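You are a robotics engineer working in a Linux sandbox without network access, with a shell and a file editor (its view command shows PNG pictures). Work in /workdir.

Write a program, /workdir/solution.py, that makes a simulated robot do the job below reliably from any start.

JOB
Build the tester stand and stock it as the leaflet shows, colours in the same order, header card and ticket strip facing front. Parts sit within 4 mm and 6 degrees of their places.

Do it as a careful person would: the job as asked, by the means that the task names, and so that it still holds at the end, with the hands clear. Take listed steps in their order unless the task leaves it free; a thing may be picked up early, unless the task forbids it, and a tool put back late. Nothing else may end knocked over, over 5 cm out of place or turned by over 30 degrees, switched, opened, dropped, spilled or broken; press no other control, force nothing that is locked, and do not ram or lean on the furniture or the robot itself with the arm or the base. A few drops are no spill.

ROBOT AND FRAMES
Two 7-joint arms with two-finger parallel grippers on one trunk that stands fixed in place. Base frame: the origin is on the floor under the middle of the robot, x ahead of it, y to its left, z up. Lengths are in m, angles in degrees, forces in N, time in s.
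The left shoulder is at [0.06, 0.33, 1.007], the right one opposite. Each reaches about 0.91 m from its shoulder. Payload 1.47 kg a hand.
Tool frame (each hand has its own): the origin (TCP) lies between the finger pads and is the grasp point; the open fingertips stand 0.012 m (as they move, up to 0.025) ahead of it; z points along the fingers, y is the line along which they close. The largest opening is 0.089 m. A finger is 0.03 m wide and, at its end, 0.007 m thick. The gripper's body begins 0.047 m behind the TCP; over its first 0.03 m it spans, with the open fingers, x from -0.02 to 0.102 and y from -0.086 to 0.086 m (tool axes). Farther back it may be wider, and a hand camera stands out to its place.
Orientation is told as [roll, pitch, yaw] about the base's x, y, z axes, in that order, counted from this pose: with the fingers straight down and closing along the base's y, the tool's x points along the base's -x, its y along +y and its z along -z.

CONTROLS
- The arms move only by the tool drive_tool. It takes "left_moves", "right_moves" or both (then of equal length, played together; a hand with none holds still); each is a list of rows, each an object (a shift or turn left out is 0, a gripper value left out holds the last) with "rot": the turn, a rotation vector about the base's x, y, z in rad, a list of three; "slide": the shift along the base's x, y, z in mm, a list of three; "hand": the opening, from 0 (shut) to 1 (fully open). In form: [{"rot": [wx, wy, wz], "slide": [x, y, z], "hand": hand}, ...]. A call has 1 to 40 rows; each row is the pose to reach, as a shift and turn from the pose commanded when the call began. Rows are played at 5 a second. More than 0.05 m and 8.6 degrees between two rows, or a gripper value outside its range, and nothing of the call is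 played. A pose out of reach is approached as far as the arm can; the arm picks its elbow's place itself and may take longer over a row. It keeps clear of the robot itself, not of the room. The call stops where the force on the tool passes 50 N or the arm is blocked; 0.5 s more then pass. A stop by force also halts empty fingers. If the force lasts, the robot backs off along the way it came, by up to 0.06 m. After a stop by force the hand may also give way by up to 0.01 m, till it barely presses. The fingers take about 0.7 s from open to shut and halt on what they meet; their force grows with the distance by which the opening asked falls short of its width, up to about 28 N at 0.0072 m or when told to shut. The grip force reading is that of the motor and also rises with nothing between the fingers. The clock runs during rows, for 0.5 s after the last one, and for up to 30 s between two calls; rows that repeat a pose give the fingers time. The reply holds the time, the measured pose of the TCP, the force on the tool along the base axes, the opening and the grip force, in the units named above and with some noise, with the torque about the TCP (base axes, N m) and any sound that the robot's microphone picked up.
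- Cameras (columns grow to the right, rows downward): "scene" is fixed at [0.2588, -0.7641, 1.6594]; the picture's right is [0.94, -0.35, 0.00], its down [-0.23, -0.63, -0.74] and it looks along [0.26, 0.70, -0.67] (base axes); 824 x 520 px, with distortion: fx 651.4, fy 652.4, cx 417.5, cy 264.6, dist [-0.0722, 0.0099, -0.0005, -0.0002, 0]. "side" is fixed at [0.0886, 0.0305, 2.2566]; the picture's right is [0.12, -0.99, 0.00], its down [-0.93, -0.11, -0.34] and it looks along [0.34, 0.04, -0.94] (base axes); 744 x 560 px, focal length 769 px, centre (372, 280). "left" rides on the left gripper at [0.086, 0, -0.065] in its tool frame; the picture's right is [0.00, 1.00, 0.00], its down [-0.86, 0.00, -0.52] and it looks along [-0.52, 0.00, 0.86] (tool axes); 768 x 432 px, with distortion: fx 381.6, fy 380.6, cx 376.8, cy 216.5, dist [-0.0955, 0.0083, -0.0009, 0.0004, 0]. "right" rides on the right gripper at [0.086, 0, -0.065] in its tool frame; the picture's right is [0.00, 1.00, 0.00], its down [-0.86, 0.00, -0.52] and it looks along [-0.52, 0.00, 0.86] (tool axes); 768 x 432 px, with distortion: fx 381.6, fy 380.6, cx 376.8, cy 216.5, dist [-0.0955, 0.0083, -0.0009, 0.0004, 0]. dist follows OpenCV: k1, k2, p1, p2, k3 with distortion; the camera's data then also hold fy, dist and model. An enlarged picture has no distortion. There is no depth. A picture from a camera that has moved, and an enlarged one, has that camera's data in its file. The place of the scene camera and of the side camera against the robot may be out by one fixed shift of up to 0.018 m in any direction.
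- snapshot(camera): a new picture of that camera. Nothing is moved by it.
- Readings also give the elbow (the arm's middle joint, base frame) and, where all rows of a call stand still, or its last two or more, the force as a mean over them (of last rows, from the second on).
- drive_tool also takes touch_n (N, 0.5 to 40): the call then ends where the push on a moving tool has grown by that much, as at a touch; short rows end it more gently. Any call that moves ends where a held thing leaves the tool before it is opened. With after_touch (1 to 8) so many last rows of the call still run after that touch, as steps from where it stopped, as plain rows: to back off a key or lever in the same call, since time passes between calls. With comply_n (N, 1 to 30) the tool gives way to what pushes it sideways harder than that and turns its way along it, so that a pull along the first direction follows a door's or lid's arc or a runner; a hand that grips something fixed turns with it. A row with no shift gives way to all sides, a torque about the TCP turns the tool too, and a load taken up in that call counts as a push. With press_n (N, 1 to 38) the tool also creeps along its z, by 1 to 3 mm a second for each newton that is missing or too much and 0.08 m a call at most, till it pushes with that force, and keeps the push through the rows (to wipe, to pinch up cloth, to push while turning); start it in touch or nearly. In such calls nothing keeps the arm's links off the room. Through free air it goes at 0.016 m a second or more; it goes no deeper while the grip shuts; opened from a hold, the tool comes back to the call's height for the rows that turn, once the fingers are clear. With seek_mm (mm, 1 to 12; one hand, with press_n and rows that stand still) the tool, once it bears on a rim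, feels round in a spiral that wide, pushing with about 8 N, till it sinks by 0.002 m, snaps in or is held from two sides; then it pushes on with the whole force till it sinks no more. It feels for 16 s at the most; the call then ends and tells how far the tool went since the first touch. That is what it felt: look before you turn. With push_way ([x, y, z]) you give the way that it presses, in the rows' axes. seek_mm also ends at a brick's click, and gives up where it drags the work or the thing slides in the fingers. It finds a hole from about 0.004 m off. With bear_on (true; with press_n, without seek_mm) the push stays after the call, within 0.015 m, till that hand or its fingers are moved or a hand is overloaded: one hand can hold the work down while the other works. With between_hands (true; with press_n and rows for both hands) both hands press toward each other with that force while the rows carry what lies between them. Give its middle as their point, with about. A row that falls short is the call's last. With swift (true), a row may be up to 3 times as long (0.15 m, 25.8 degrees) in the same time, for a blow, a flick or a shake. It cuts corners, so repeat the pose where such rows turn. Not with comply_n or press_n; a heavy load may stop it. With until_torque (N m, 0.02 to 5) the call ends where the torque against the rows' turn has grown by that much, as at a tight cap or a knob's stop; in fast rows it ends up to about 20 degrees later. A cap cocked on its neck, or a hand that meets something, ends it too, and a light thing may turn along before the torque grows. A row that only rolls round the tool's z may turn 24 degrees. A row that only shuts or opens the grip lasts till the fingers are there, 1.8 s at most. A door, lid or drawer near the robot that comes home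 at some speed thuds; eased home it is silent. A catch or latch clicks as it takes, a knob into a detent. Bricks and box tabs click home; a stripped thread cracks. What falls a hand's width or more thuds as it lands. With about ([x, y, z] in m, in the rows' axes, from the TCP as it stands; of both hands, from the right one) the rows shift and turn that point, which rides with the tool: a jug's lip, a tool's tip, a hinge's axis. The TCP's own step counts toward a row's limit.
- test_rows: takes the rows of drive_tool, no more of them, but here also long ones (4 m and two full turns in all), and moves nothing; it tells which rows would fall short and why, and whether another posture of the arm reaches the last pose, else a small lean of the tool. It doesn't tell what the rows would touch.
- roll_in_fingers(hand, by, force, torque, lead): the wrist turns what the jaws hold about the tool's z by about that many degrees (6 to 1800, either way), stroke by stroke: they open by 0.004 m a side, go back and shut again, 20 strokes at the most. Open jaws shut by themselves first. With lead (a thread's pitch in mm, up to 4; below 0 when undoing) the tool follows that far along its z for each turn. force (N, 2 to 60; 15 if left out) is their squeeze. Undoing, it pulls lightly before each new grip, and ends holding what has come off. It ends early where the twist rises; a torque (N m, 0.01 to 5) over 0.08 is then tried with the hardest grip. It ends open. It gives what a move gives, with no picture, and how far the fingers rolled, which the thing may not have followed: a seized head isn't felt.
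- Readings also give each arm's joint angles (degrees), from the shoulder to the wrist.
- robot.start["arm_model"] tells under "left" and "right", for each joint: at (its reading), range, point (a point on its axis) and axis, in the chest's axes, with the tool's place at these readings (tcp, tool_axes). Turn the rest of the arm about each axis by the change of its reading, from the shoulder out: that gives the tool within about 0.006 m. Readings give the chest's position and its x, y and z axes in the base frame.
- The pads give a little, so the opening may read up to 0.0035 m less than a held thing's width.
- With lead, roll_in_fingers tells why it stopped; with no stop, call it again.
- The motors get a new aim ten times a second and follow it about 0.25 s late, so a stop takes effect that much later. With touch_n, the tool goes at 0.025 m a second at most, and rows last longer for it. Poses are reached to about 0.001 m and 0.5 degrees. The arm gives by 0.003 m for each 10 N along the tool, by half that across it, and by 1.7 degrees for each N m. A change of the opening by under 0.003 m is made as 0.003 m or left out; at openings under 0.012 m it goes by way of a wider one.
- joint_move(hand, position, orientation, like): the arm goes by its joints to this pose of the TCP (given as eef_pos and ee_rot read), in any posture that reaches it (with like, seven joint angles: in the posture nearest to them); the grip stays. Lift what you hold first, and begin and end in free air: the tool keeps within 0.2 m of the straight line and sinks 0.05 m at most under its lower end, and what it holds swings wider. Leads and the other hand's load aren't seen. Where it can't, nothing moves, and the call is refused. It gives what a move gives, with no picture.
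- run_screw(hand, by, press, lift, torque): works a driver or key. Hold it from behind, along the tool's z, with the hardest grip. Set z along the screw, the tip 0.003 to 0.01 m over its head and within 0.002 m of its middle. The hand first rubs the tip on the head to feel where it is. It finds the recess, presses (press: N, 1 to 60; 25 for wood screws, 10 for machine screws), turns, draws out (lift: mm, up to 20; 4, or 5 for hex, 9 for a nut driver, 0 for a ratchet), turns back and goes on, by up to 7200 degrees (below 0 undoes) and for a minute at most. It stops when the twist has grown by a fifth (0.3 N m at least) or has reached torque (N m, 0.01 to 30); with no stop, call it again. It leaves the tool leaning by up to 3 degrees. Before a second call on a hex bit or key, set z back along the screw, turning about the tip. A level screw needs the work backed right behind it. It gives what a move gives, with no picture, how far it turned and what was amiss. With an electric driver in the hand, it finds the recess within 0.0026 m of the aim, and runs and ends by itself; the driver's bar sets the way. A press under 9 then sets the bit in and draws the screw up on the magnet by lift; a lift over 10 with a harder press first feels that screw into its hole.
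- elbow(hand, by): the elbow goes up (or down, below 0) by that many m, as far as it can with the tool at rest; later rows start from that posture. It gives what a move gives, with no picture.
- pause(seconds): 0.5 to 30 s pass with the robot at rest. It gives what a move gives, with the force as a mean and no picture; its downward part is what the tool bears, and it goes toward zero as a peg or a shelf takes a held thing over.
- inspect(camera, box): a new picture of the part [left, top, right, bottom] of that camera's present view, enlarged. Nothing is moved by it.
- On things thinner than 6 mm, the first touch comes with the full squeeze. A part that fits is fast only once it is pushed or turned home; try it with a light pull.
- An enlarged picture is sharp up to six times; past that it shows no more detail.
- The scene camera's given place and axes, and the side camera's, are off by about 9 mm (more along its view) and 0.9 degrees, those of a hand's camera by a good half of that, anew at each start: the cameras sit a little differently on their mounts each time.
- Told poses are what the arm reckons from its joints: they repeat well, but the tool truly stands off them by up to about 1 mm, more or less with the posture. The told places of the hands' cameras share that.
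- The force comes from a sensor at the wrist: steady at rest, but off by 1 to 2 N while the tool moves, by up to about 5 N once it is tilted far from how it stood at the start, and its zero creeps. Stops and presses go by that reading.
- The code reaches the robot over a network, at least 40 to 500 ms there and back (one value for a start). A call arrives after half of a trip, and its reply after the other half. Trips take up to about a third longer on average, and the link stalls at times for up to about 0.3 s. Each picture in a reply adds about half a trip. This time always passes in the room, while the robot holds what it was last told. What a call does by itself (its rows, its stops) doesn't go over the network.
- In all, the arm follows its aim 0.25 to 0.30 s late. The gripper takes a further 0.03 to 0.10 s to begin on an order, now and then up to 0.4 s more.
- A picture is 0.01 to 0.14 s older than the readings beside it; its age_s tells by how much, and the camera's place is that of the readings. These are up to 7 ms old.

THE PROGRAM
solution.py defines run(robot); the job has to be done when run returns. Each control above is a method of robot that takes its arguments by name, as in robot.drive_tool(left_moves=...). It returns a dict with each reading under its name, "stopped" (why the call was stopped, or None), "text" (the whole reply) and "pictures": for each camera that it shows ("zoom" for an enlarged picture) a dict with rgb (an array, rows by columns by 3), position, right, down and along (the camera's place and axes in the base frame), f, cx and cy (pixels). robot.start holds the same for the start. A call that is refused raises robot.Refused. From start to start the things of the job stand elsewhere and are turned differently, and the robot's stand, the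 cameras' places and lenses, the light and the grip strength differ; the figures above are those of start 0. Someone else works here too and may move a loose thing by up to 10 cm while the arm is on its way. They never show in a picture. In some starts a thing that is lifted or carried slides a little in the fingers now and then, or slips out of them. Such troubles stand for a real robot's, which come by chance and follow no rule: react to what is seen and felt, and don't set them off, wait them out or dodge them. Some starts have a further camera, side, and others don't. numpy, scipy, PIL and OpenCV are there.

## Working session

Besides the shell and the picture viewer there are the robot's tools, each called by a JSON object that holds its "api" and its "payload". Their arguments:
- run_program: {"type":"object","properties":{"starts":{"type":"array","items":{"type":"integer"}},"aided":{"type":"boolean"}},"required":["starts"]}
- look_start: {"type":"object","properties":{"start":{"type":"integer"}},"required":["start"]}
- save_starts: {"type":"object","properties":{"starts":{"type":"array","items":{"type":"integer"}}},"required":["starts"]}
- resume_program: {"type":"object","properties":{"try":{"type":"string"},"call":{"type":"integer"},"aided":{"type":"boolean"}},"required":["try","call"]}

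Start 0 reads:
t: 0.0
left_eef_pos: [0.425, 0.183, 1.0246]
left_ee_rot: [0.0, 0.0, 0.0]
left_wrist_force: [0.0, 0.0, 0.0]
left_torque: [0.0, 0.0, 0.0]
left_width: 0.0888
left_gripper_force: 0.1
left_joint angles: [38.9, -17.0, -14.9, 124.2, -4.5, 72.3, -154.0]
left_elbow: [0.0391, 0.3641, 1.302]
right_eef_pos: [0.449, -0.6693, 1.0206]
right_ee_rot: [0.0, 0.0, 0.0]
right_wrist_force: [0.0, 0.0, 0.0]
right_torque: [0.0, 0.0, 0.0]
right_width: 0.0888
right_gripper_force: 0.0
right_joint angles: [-13.9, 8.4, -29.4, 99.1, 4.3, 73.6, 135.8]
right_elbow: [0.1389, -0.3761, 1.29]
chest position: [0.0001, -0.0001, 1.0069]
chest axes: [[1.0, 0.0004, 0.0], [-0.0004, 1.0, 0.0], [0.0, 0.0, 1.0]]
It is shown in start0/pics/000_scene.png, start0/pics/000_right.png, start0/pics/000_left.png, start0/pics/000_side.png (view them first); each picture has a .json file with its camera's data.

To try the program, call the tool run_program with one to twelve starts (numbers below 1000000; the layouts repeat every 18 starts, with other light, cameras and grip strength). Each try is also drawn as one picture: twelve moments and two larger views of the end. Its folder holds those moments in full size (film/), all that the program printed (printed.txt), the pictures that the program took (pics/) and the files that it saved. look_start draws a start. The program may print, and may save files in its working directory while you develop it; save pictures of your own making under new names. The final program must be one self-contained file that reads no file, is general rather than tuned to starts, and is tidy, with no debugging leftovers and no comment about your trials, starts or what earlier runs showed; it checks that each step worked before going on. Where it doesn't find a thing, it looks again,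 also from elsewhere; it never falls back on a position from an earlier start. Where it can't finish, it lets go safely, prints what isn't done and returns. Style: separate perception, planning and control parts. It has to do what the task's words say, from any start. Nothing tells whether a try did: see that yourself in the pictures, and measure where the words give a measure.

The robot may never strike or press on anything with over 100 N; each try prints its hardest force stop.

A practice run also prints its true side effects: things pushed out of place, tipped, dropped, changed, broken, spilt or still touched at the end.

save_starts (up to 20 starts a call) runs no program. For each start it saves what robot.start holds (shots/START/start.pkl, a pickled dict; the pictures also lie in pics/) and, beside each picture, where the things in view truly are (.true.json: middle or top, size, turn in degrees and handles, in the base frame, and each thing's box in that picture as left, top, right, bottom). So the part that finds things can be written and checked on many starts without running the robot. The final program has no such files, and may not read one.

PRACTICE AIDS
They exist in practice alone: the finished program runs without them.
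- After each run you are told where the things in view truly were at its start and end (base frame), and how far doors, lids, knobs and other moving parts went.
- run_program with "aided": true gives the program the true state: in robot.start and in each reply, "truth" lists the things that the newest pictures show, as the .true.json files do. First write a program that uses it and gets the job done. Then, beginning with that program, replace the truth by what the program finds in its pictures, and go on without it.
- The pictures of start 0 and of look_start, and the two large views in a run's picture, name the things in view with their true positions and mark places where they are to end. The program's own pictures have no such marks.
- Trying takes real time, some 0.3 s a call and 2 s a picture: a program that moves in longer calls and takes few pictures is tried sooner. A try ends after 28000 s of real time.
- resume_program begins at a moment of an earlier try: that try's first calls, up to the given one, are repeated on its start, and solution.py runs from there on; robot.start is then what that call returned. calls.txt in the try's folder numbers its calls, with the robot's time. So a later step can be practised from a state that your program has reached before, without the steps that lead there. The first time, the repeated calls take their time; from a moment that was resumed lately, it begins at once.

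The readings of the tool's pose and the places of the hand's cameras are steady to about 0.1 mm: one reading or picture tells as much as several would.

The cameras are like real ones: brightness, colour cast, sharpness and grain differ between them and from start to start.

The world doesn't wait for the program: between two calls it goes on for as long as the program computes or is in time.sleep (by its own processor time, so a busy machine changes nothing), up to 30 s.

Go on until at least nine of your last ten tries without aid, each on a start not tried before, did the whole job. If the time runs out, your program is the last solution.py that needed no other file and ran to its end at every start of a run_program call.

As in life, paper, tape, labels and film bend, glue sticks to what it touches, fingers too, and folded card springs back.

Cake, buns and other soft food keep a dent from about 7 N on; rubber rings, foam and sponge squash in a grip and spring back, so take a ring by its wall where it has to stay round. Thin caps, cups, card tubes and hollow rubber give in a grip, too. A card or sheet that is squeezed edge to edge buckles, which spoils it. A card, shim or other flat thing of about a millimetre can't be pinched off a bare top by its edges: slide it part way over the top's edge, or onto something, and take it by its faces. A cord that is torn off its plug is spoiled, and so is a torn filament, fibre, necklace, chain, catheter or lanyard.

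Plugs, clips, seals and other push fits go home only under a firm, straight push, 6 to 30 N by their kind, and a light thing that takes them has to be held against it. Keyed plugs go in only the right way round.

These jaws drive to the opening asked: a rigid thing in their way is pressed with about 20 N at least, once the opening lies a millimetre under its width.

```bash
cd /workdir; ls -laR . | head -60; for f in start0/pics/*.json; do echo $f; cat $f; echo; done; python3 -V; nproc; free -g
```

```text
.:
total 16
drwxr-xr-x  4 agent agent 4096 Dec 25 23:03 .
drwxr-xr-x 22 root  root  4096 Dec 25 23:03 ..
drwxr-xr-x  2 agent agent 4096 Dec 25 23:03 pics
drwxr-xr-x  3 agent agent 4096 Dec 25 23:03 start0

./pics:
total 8
drwxr-xr-x 2 agent agent 4096 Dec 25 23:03 .
drwxr-xr-x 4 agent agent 4096 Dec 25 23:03 ..

./start0:
total 12
drwxr-xr-x 3 agent agent 4096 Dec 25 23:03 .
drwxr-xr-x 4 agent agent 4096 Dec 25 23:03 ..
drwxr-xr-x 2 agent agent 4096 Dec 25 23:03 pics

./start0/pics:
total 1744
drwxr-xr-x 2 agent agent   4096 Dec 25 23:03 .
drwxr-xr-x 3 agent agent   4096 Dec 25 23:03 ..
-rw-r--r-- 1 agent agent    274 Jan  1  1970 000_left.json
-rw-r--r-- 1 agent agent 373511 Jan  1  1970 000_left.png
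-rw-r--r-- 1 agent agent    273 Jan  1  1970 000_right.json
-rw-r--r-- 1 agent agent 338247 Jan  1  1970 000_right.png
-rw-r--r-- 1 agent agent    278 Jan  1  1970 000_scene.json
-rw-r--r-- 1 agent agent 547846 Jan  1  1970 000_scene.png
-rw-r--r-- 1 agent agent    197 Jan  1  1970 000_side.json
-rw-r--r-- 1 agent agent 494670 Jan  1  1970 000_side.png
start0/pics/000_left.json
{"position": [0.3382, 0.1836, 1.0893], "right": [0.0008, 1.0, 0.0023], "down": [0.8562, -0.0019, 0.5166], "along": [0.5166, 0.0016, -0.8562], "f": 381.6, "cx": 376.8, "cy": 216.5, "fy": 380.6, "dist": [-0.0955, 0.0083, -0.0009, 0.0004, 0], "model": "radial", "age_s": 0.045}
start0/pics/000_right.json
{"position": [0.3622, -0.6686, 1.0859], "right": [0.001, 1.0, 0.0019], "down": [0.8561, -0.0019, 0.5168], "along": [0.5168, 0.0011, -0.8561], "f": 381.6, "cx": 376.8, "cy": 216.5, "fy": 380.6, "dist": [-0.0955, 0.0083, -0.0009, 0.0004, 0], "model": "radial", "age_s": 0.05}
start0/pics/000_scene.json
{"position": [0.2588, -0.7641, 1.6594], "right": [0.9368, -0.3498, 0.0], "down": [-0.2339, -0.6263, -0.7437], "along": [0.2602, 0.6967, -0.6685], "f": 651.4, "cx": 417.5, "cy": 264.6, "fy": 652.4, "dist": [-0.0722, 0.0099, -0.0005, -0.0002, 0], "model": "radial", "age_s": 0.08}
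start0/pics/000_side.json
{"position": [0.0886, 0.0305, 2.2566], "right": [0.1158, -0.9933, 0.0], "down": [-0.9343, -0.1089, -0.3393], "along": [0.337, 0.0393, -0.9407], "f": 769.3, "cx": 372.0, "cy": 280.0, "age_s": 0.083}
Python 3.13.15
2
               total        used        free      shared  buff/cache   available
Mem:               3           0           3           0           0           3
Swap:              0           0           0
```

View /workdir/start0/pics/000_scene.png

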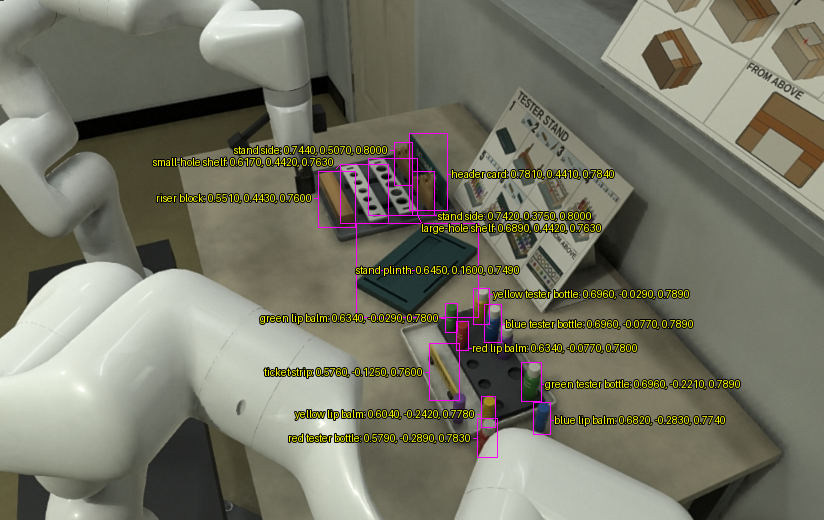

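View /workdir/start0/pics/000_right.png

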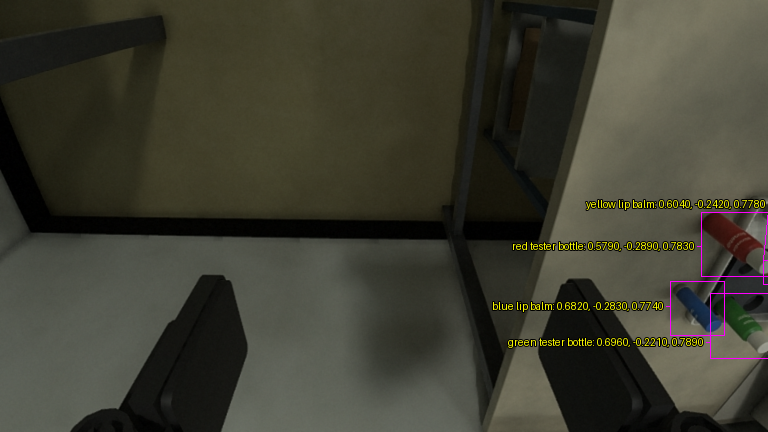

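View /workdir/start0/pics/000_left.png

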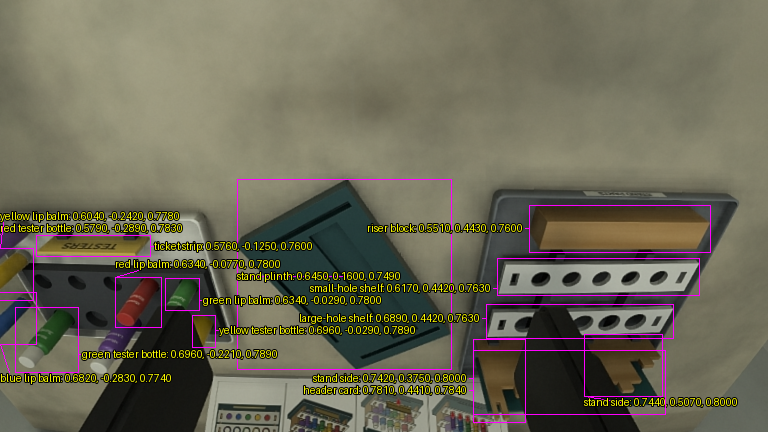

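View /workdir/start0/pics/000_side.png

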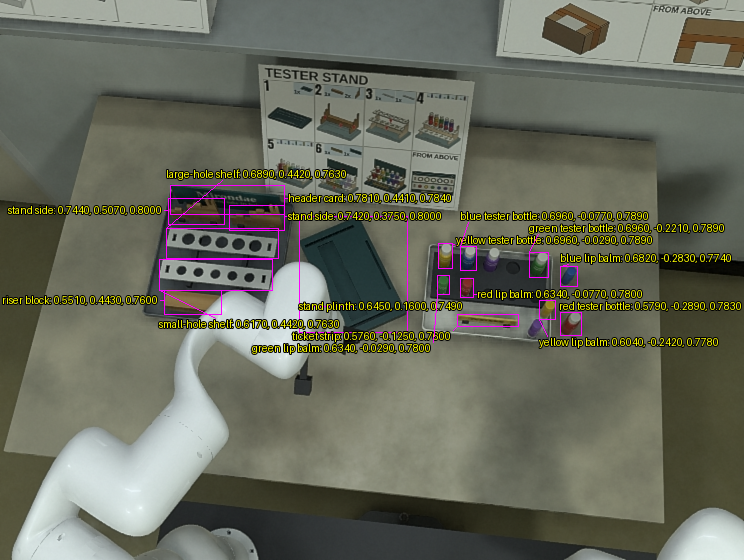

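{"api": "save_starts", "payload": {"starts": [0,1,2,3,4,5,6,7,8,9,10,11,12,13,14,15,16,17]}}

```text
shots/0: start.pkl, pics/000_scene.true.json, pics/000_right.true.json, pics/000_left.true.json, pics/000_side.true.json
shots/1: start.pkl, pics/000_scene.true.json, pics/000_right.true.json, pics/000_left.true.json, pics/000_side.true.json
shots/2: start.pkl, pics/000_scene.true.json, pics/000_right.true.json, pics/000_left.true.json, pics/000_side.true.json
shots/3: start.pkl, pics/000_scene.true.json, pics/000_right.true.json, pics/000_left.true.json, pics/000_side.true.json
shots/4: start.pkl, pics/000_scene.true.json, pics/000_right.true.json, pics/000_left.true.json, pics/000_side.true.json
shots/5: start.pkl, pics/000_scene.true.json, pics/000_right.true.json, pics/000_left.true.json, pics/000_side.true.json
shots/6: start.pkl, pics/000_scene.true.json, pics/000_right.true.json, pics/000_left.true.json, pics/000_side.true.json
shots/7: start.pkl, pics/000_scene.true.json, pics/000_right.true.json, pics/000_left.true.json, pics/000_side.true.json
shots/8: start.pkl, pics/000_scene.true.json, pics/000_right.true.json, pics/000_left.true.json, pics/000_side.true.json
shots/9: start.pkl, pics/000_scene.true.json, pics/000_right.true.json, pics/000_left.true.json, pics/000_side.true.json
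shots/10: start.pkl, pics/000_scene.true.json, pics/000_right.true.json, pics/000_left.true.json, pics/000_side.true.json
shots/11: start.pkl, pics/000_scene.true.json, pics/000_right.true.json, pics/000_left.true.json, pics/000_side.true.json
shots/12: start.pkl, pics/000_scene.true.json, pics/000_right.true.json, pics/000_left.true.json, pics/000_side.true.json
shots/13: start.pkl, pics/000_scene.true.json, pics/000_right.true.json, pics/000_left.true.json, pics/000_side.true.json
shots/14: start.pkl, pics/000_scene.true.json, pics/000_right.true.json, pics/000_left.true.json, pics/000_side.true.json
shots/15: start.pkl, pics/000_scene.true.json, pics/000_right.true.json, pics/000_left.true.json, pics/000_side.true.json
shots/16: start.pkl, pics/000_scene.true.json, pics/000_right.true.json, pics/000_left.true.json, pics/000_side.true.json
shots/17: start.pkl, pics/000_scene.true.json, pics/000_right.true.json, pics/000_left.true.json, pics/000_side.true.json
```

```bash
cd /workdir; ls shots/0 shots/0/pics shots/1/pics; cat shots/0/pics/000_side.true.json; python3 -c "
import pickle
d=pickle.load(open('shots/0/start.pkl','rb'))
for k,v in d.items():
    if k=='pictures':
        for c,p in v.items(): print(c,{a:(b.shape if a=='rgb' else b) for a,b in p.items()})
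    else: print(k,repr(v))
"; pip list 2>/dev/null
```

```text
shots/0:
pics
start.pkl

shots/0/pics:
000_left.json
000_left.png
000_left.true.json
000_right.json
000_right.png
000_right.true.json
000_scene.json
000_scene.png
000_scene.true.json
000_side.json
000_side.png
000_side.true.json

shots/1/pics:
000_left.json
000_left.png
000_left.true.json
000_right.json
000_right.png
000_right.true.json
000_scene.json
000_scene.png
000_scene.true.json
000_side.json
000_side.png
000_side.true.json
{"time_s": 0.0, "things": [{"name": "stand plinth", "centre": [0.645, 0.16, 0.749], "size": [0.24, 0.14, 0.018], "yaw": 31.0, "tilt": 0, "foot_top_z": [0.74, 0.758], "box": [299, 216, 407, 332]}, {"name": "stand side", "centre": [0.744, 0.507, 0.8], "size": [0.112, 0.006, 0.112], "yaw": -91.0, "tilt": 0, "foot_top_z": [0.744, 0.856], "box": [168, 198, 224, 224]}, {"name": "stand side", "centre": [0.742, 0.375, 0.8], "size": [0.112, 0.006, 0.112], "yaw": -91.0, "tilt": 0, "foot_top_z": [0.744, 0.856], "box": [229, 205, 284, 230]}, {"name": "riser block", "centre": [0.551, 0.443, 0.76], "size": [0.18, 0.034, 0.033], "yaw": -91.0, "tilt": 0, "foot_top_z": [0.744, 0.777], "box": [164, 290, 221, 314]}, {"name": "small-hole shelf", "centre": [0.617, 0.442, 0.763], "size": [0.232, 0.042, 0.006], "yaw": -91.0, "tilt": 0, "foot_top_z": [0.76, 0.766], "box": [159, 259, 272, 290]}, {"name": "large-hole shelf", "centre": [0.689, 0.442, 0.763], "size": [0.232, 0.042, 0.006], "yaw": -91.0, "tilt": 0, "foot_top_z": [0.76, 0.766], "box": [166, 228, 278, 258]}, {"name": "header card", "centre": [0.781, 0.441, 0.784], "size": [0.232, 0.004, 0.08], "yaw": -91.0, "tilt": 2, "foot_top_z": [0.744, 0.824], "box": [170, 185, 284, 214]}, {"name": "ticket strip", "centre": [0.576, -0.125, 0.76], "size": [0.12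, 0.004, 0.032], "yaw": -90.0, "tilt": 0, "foot_top_z": [0.744, 0.776], "box": [457, 314, 518, 326]}, {"name": "red tester bottle", "centre": [0.579, -0.289, 0.783], "size": [0.026, 0.026, 0.086], "yaw": -32.0, "tilt": 0, "foot_top_z": [0.74, 0.826], "box": [560, 312, 581, 335]}, {"name": "red lip balm", "centre": [0.634, -0.077, 0.78], "size": [0.02, 0.02, 0.068], "yaw": -90.0, "tilt": 0, "foot_top_z": [0.746, 0.814], "box": [460, 278, 473, 297]}, {"name": "yellow tester bottle", "centre": [0.696, -0.029, 0.789], "size": [0.026, 0.026, 0.086], "yaw": -90.0, "tilt": 0, "foot_top_z": [0.746, 0.832], "box": [438, 243, 452, 268]}, {"name": "yellow lip balm", "centre": [0.604, -0.242, 0.778], "size": [0.02, 0.02, 0.068], "yaw": 13.0, "tilt": 0, "foot_top_z": [0.744, 0.812], "box": [539, 300, 555, 319]}, {"name": "green tester bottle", "centre": [0.696, -0.221, 0.789], "size": [0.026, 0.026, 0.086], "yaw": -90.0, "tilt": 0, "foot_top_z": [0.746, 0.832], "box": [529, 252, 548, 277]}, {"name": "green lip balm", "centre": [0.634, -0.029, 0.78], "size": [0.02, 0.02, 0.068], "yaw": -90.0, "tilt": 0, "foot_top_z": [0.746, 0.814], "box": [437, 275, 449, 294]}, {"name": "blue tester bottle", "centre": [0.696, -0.077, 0.789], "size": [0.026, 0.026, 0.086], "yaw": -90.0, "tilt": 0, "foot_top_z": [0.746, 0.832], "box": [460, 246, 476, 270]}, {"name": "blue lip balm", "centre": [0.682, -0.283, 0.774], "size": [0.02, 0.02, 0.068], "yaw": 51.0, "tilt": 0, "foot_top_z": [0.74, 0.808], "box": [560, 266, 577, 286]}]}stopped None
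text 't: 0.0\nleft_eef_pos: [0.425, 0.183, 1.0246]\nleft_ee_rot: [0.0, 0.0, 0.0]\nleft_wrist_force: [0.0, 0.0, 0.0]\nleft_torque: [0.0, 0.0, 0.0]\nleft_width: 0.0888\nleft_gripper_force: 0.1\nleft_joint angles: [38.9, -17.0, -14.9, 124.2, -4.5, 72.3, -154.0]\nleft_elbow: [0.0391, 0.3641, 1.302]\nright_eef_pos: [0.449, -0.6693, 1.0206]\nright_ee_rot: [0.0, 0.0, 0.0]\nright_wrist_force: [0.0, 0.0, 0.0]\nright_torque: [0.0, 0.0, 0.0]\nright_width: 0.0888\nright_gripper_force: 0.0\nright_joint angles: [-13.9, 8.4, -29.4, 99.1, 4.3, 73.6, 135.8]\nright_elbow: [0.1389, -0.3761, 1.29]\nchest position: [0.0001, -0.0001, 1.0069]\nchest axes: [[1.0, 0.0004, 0.0], [-0.0004, 1.0, 0.0], [0.0, 0.0, 1.0]]'
t 0.0
left_eef_pos [0.425, 0.183, 1.0246]
left_ee_rot [0.0, 0.0, 0.0]
left_wrist_force [0.0, 0.0, 0.0]
left_torque [0.0, 0.0, 0.0]
left_width 0.0888
left_gripper_force 0.1
left_joint angles [38.9, -17.0, -14.9, 124.2, -4.5, 72.3, -154.0]
left_elbow [0.0391, 0.3641, 1.302]
right_eef_pos [0.449, -0.6693, 1.0206]
right_ee_rot [0.0, 0.0, 0.0]
right_wrist_force [0.0, 0.0, 0.0]
right_torque [0.0, 0.0, 0.0]
right_width 0.0888
right_gripper_force 0.0
right_joint angles [-13.9, 8.4, -29.4, 99.1, 4.3, 73.6, 135.8]
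right_elbow [0.1389, -0.3761, 1.29]
chest position [0.0001, -0.0001, 1.0069]
chest axes [[1.0, 0.0004, 0.0], [-0.0004, 1.0, 0.0], [0.0, 0.0, 1.0]]
scene {'position': array([ 0.2588, -0.7641,  1.6594]), 'right': array([ 0.9368, -0.3498,  0.    ]), 'down': array([-0.2339, -0.6263, -0.7437]), 'along': array([ 0.2602,  0.6967, -0.6685]), 'f': 651.4, 'cx': 417.5, 'cy': 264.6, 'fy': 652.4, 'dist': array([-0.0722,  0.0099, -0.0005, -0.0002,  0.    ]), 'model': 'radial', 'age_s': 0.08, 'rgb': (520, 824, 3)}
right {'position': array([ 0.3622, -0.6686,  1.0859]), 'right': array([0.001 , 1.    , 0.0019]), 'down': array([ 0.8561, -0.0019,  0.5168]), 'along': array([ 0.5168,  0.0011, -0.8561]), 'f': 381.6, 'cx': 376.8, 'cy': 216.5, 'fy': 380.6, 'dist': array([-0.0955,  0.0083, -0.0009,  0.0004,  0.    ]), 'model': 'radial', 'age_s': 0.05, 'rgb': (432, 768, 3)}
left {'position': array([0.3382, 0.1836, 1.0893]), 'right': array([8.0e-04, 1.0e+00, 2.3e-03]), 'down': array([ 0.8562, -0.0019,  0.5166]), 'along': array([ 0.5166,  0.0016, -0.8562]), 'f': 381.6, 'cx': 376.8, 'cy': 216.5, 'fy': 380.6, 'dist': array([-0.0955,  0.0083, -0.0009,  0.0004,  0.    ]), 'model': 'radial', 'age_s': 0.045, 'rgb': (432, 768, 3)}
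side {'position': array([0.0886, 0.0305, 2.2566]), 'right': array([ 0.1158, -0.9933,  0.    ]), 'down': array([-0.9343, -0.1089, -0.3393]), 'along': array([ 0.337 ,  0.0393, -0.9407]), 'f': 769.3, 'cx': 372.0, 'cy': 280.0, 'age_s': 0.083, 'rgb': (560, 744, 3)}
arm_model {'left': {'at': [38.9, -17.01, -14.94, 124.22, -4.54, 72.31, -154.02], 'range': [[-175.0, 175.0], [-116.0, 118.0], [-175.0, 175.0], [-3.0, 181.0], [-175.0, 175.0], [-95.0, 178.0], [-175.0, 175.0]], 'point': [[0.06, 0.33, 0.0], [0.06, 0.33, 0.0], [-0.0067, 0.3838, 0.2802], [0.0395, 0.3639, 0.295], [0.3567, 0.2163, 0.2645], [0.3567, 0.2163, 0.2645], [0.425, 0.183, 0.1675]], 'axis': [[0.0, 0.0, -1.0], [0.6279, 0.7783, 0.0], [0.2277, -0.1837, -0.9562], [0.4148, 0.9068, -0.0754], [-0.8565, 0.4171, 0.304], [0.4378, 0.8991, -0.0001], [0.0001, 0.0, 1.0]], 'slides': [False, False, False, False, False, False, False], 'tcp': [0.425, 0.183, 0.0177], 'tool_axes': [[-1.0, -0.0002, 0.0001], [-0.0002, 1.0, 0.0], [-0.0001, 0.0, -1.0]]}, 'right': {'at': [-13.92, 8.41, -29.36, 99.14, 4.29, 73.56, 135.76], 'range': [[-175.0, 175.0], [-116.0, 118.0], [-175.0, 175.0], [-3.0, 181.0], [-175.0, 175.0], [-95.0, 178.0], [-175.0, 175.0]], 'point': [[0.06, -0.33, 0.0], [0.06, -0.33, 0.0], [0.1016, -0.3403, 0.2898], [0.1393, -0.3762, 0.2832], [0.3944, -0.6164, 0.2604], [0.3944, -0.6164, 0.2604], [0.4489, -0.6694, 0.1634]], 'axis': [[0.0, 0.0, 1.0], [0.2406, 0.9706, 0.0], [0.142, -0.0352, 0.9892], [0.6804, 0.7293, -0.0717], [0.6873, -0.669, -0.283], [0.6975, 0.7165, 0.0], [0.0, 0.0, -1.0]], 'slides': [False, False, False, False, False, False, False], 'tcp': [0.4489, -0.6694, 0.0136], 'tool_axes': [[-1.0, -0.0002, 0.0], [-0.0002, 1.0, 0.0], [0.0, 0.0, -1.0]]}}
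```

```bash
cd /workdir; mkdir -p view; cat > montage.py <<'E'
import sys, cv2, numpy as np
def montage(files, out, cols, scale=1.0, labels=None):
    ims=[cv2.imread(f) if isinstance(f,str) else f for f in files]
    ims=[i for i in ims if i is not None]
    ims=[cv2.resize(i,None,fx=scale,fy=scale,interpolation=cv2.INTER_AREA if scale<1 else cv2.INTER_CUBIC) for i in ims]
    h=max(i.shape[0] for i in ims); w=max(i.shape[1] for i in ims)
    rows=(len(ims)+cols-1)//cols
    M=np.zeros((rows*h,cols*w,3),np.uint8)
    for k,i in enumerate(ims):
        r,c=divmod(k,cols); M[r*h:r*h+i.shape[0],c*w:c*w+i.shape[1]]=i
        if labels: cv2.putText(M,str(labels[k]),(c*w+5,r*h+20),0,0.6,(0,255,255),2)
    cv2.imwrite(out,M)
if __name__=='__main__':
    montage(sys.argv[4:],sys.argv[1],int(sys.argv[2]),float(sys.argv[3]),[f[-28:] for f in sys.argv[4:]])
E
ls shots/*/pics/*side.png; python3 montage.py view/m1.png 3 0.8 shots/{0,1,2,3,4,5,6,7,8}/pics/000_scene.png;  python3 montage.py view/m2.png 3 0.8 shots/{9,10,11,12,13,14,15,16,17}/pics/000_scene.png
python3 - <<'E'
import json,glob
for s in range(18):
    th={}
    for f in glob.glob(f'shots/{s}/pics/*.true.json'):
        for t in json.load(open(f))['things']:
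            th[(t['name'],tuple(t['centre']))]=t
    print('---',s)
    for k in sorted(th):
        t=th[k]; print('  ',t['name'],t['centre'],t['size'],t['yaw'],t['tilt'],t['foot_top_z'], {a:b for a,b in t.items() if a not in('name','centre','size','yaw','tilt','foot_top_z','box')} or '')
    if s==2: break
E
```

```text
shots/0/pics/000_side.png
shots/1/pics/000_side.png
shots/10/pics/000_side.png
shots/11/pics/000_side.png
shots/12/pics/000_side.png
shots/13/pics/000_side.png
shots/14/pics/000_side.png
shots/15/pics/000_side.png
shots/16/pics/000_side.png
shots/17/pics/000_side.png
shots/2/pics/000_side.png
shots/3/pics/000_side.png
shots/4/pics/000_side.png
shots/5/pics/000_side.png
shots/6/pics/000_side.png
shots/7/pics/000_side.png
shots/8/pics/000_side.png
shots/9/pics/000_side.png
--- 0
   blue lip balm [0.682, -0.283, 0.774] [0.02, 0.02, 0.068] 51.0 0 [0.74, 0.808] 
   blue tester bottle [0.696, -0.077, 0.789] [0.026, 0.026, 0.086] -90.0 0 [0.746, 0.832] 
   green lip balm [0.634, -0.029, 0.78] [0.02, 0.02, 0.068] -90.0 0 [0.746, 0.814] 
   green tester bottle [0.696, -0.221, 0.789] [0.026, 0.026, 0.086] -90.0 0 [0.746, 0.832] 
   header card [0.781, 0.441, 0.784] [0.232, 0.004, 0.08] -91.0 2 [0.744, 0.824] 
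   large-hole shelf [0.689, 0.442, 0.763] [0.232, 0.042, 0.006] -91.0 0 [0.76, 0.766] 
   red lip balm [0.634, -0.077, 0.78] [0.02, 0.02, 0.068] -90.0 0 [0.746, 0.814] 
   red tester bottle [0.579, -0.289, 0.783] [0.026, 0.026, 0.086] -32.0 0 [0.74, 0.826] 
   riser block [0.551, 0.443, 0.76] [0.18, 0.034, 0.033] -91.0 0 [0.744, 0.777] 
   small-hole shelf [0.617, 0.442, 0.763] [0.232, 0.042, 0.006] -91.0 0 [0.76, 0.766] 
   stand plinth [0.645, 0.16, 0.749] [0.24, 0.14, 0.018] 31.0 0 [0.74, 0.758] 
   stand side [0.742, 0.375, 0.8] [0.112, 0.006, 0.112] -91.0 0 [0.744, 0.856] 
   stand side [0.744, 0.507, 0.8] [0.112, 0.006, 0.112] -91.0 0 [0.744, 0.856] 
   ticket strip [0.576, -0.125, 0.76] [0.12, 0.004, 0.032] -90.0 0 [0.744, 0.776] 
   yellow lip balm [0.604, -0.242, 0.778] [0.02, 0.02, 0.068] 13.0 0 [0.744, 0.812] 
   yellow tester bottle [0.696, -0.029, 0.789] [0.026, 0.026, 0.086] -90.0 0 [0.746, 0.832] 
--- 1
   blue lip balm [0.577, -0.115, 0.778] [0.02, 0.02, 0.068] -22.0 0 [0.744, 0.812] 
   blue tester bottle [0.689, -0.169, 0.789] [0.026, 0.026, 0.086] -89.0 0 [0.746, 0.832] 
   green lip balm [0.627, -0.122, 0.78] [0.02, 0.02, 0.068] -89.0 0 [0.746, 0.814] 
   green tester bottle [0.691, -0.313, 0.789] [0.026, 0.026, 0.086] -89.0 0 [0.746, 0.832] 
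   header card [0.769, 0.352, 0.784] [0.232, 0.004, 0.08] -90.0 2 [0.744, 0.824] 
   large-hole shelf [0.678, 0.352, 0.763] [0.232, 0.042, 0.006] -90.0 0 [0.76, 0.766] 
   red lip balm [0.627, -0.17, 0.78] [0.02, 0.02, 0.068] -89.0 0 [0.746, 0.814] 
   red tester bottle [0.573, -0.306, 0.787] [0.026, 0.026, 0.086] -89.0 0 [0.744, 0.83] 
   riser block [0.54, 0.352, 0.76] [0.18, 0.034, 0.033] -90.0 0 [0.744, 0.777] 
   small-hole shelf [0.606, 0.352, 0.763] [0.232, 0.042, 0.006] -90.0 0 [0.76, 0.766] 
   stand plinth [0.61, 0.063, 0.749] [0.24, 0.14, 0.018] -76.0 0 [0.74, 0.758] 
   stand side [0.732, 0.286, 0.8] [0.112, 0.006, 0.112] -90.0 0 [0.744, 0.856] 
   stand side [0.732, 0.418, 0.8] [0.112, 0.006, 0.112] -90.0 0 [0.744, 0.856] 
   ticket strip [0.57, -0.219, 0.76] [0.12, 0.004, 0.032] -89.0 0 [0.744, 0.776] 
   yellow lip balm [0.562, -0.383, 0.774] [0.02, 0.02, 0.068] 73.0 0 [0.74, 0.808] 
   yellow tester bottle [0.689, -0.121, 0.789] [0.026, 0.026, 0.086] -89.0 0 [0.746, 0.832] 
--- 2
   blue lip balm [0.651, -0.392, 0.778] [0.02, 0.02, 0.068] -5.0 0 [0.744, 0.812] 
   blue tester bottle [0.746, -0.277, 0.789] [0.026, 0.026, 0.086] -90.0 0 [0.746, 0.832] 
   green lip balm [0.609, -0.424, 0.778] [0.02, 0.02, 0.068] -3.0 0 [0.744, 0.812] 
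   green tester bottle [0.703, -0.477, 0.783] [0.026, 0.026, 0.086] -111.0 0 [0.74, 0.826] 
   header card [0.811, 0.247, 0.784] [0.232, 0.004, 0.08] -89.0 2 [0.744, 0.824] 
   large-hole shelf [0.72, 0.245, 0.763] [0.232, 0.042, 0.006] -89.0 0 [0.76, 0.766] 
   red lip balm [0.684, -0.277, 0.78] [0.02, 0.02, 0.068] -90.0 0 [0.746, 0.814] 
   red tester bottle [0.746, -0.373, 0.789] [0.026, 0.026, 0.086] -90.0 0 [0.746, 0.832] 
   riser block [0.582, 0.242, 0.76] [0.18, 0.034, 0.033] -89.0 0 [0.744, 0.777] 
   small-hole shelf [0.648, 0.244, 0.763] [0.232, 0.042, 0.006] -89.0 0 [0.76, 0.766] 
   stand plinth [0.623, -0.019, 0.749] [0.24, 0.14, 0.018] 9.0 0 [0.74, 0.758] 
   stand side [0.773, 0.312, 0.8] [0.112, 0.006, 0.112] -89.0 0 [0.744, 0.856] 
   stand side [0.775, 0.18, 0.8] [0.112, 0.006, 0.112] -89.0 0 [0.744, 0.856] 
   ticket strip [0.626, -0.325, 0.76] [0.12, 0.004, 0.032] -90.0 0 [0.744, 0.776] 
   yellow lip balm [0.65, -0.484, 0.774] [0.02, 0.02, 0.068] -78.0 0 [0.74, 0.808] 
   yellow tester bottle [0.746, -0.229, 0.789] [0.026, 0.026, 0.086] -90.0 0 [0.746, 0.832] 
```

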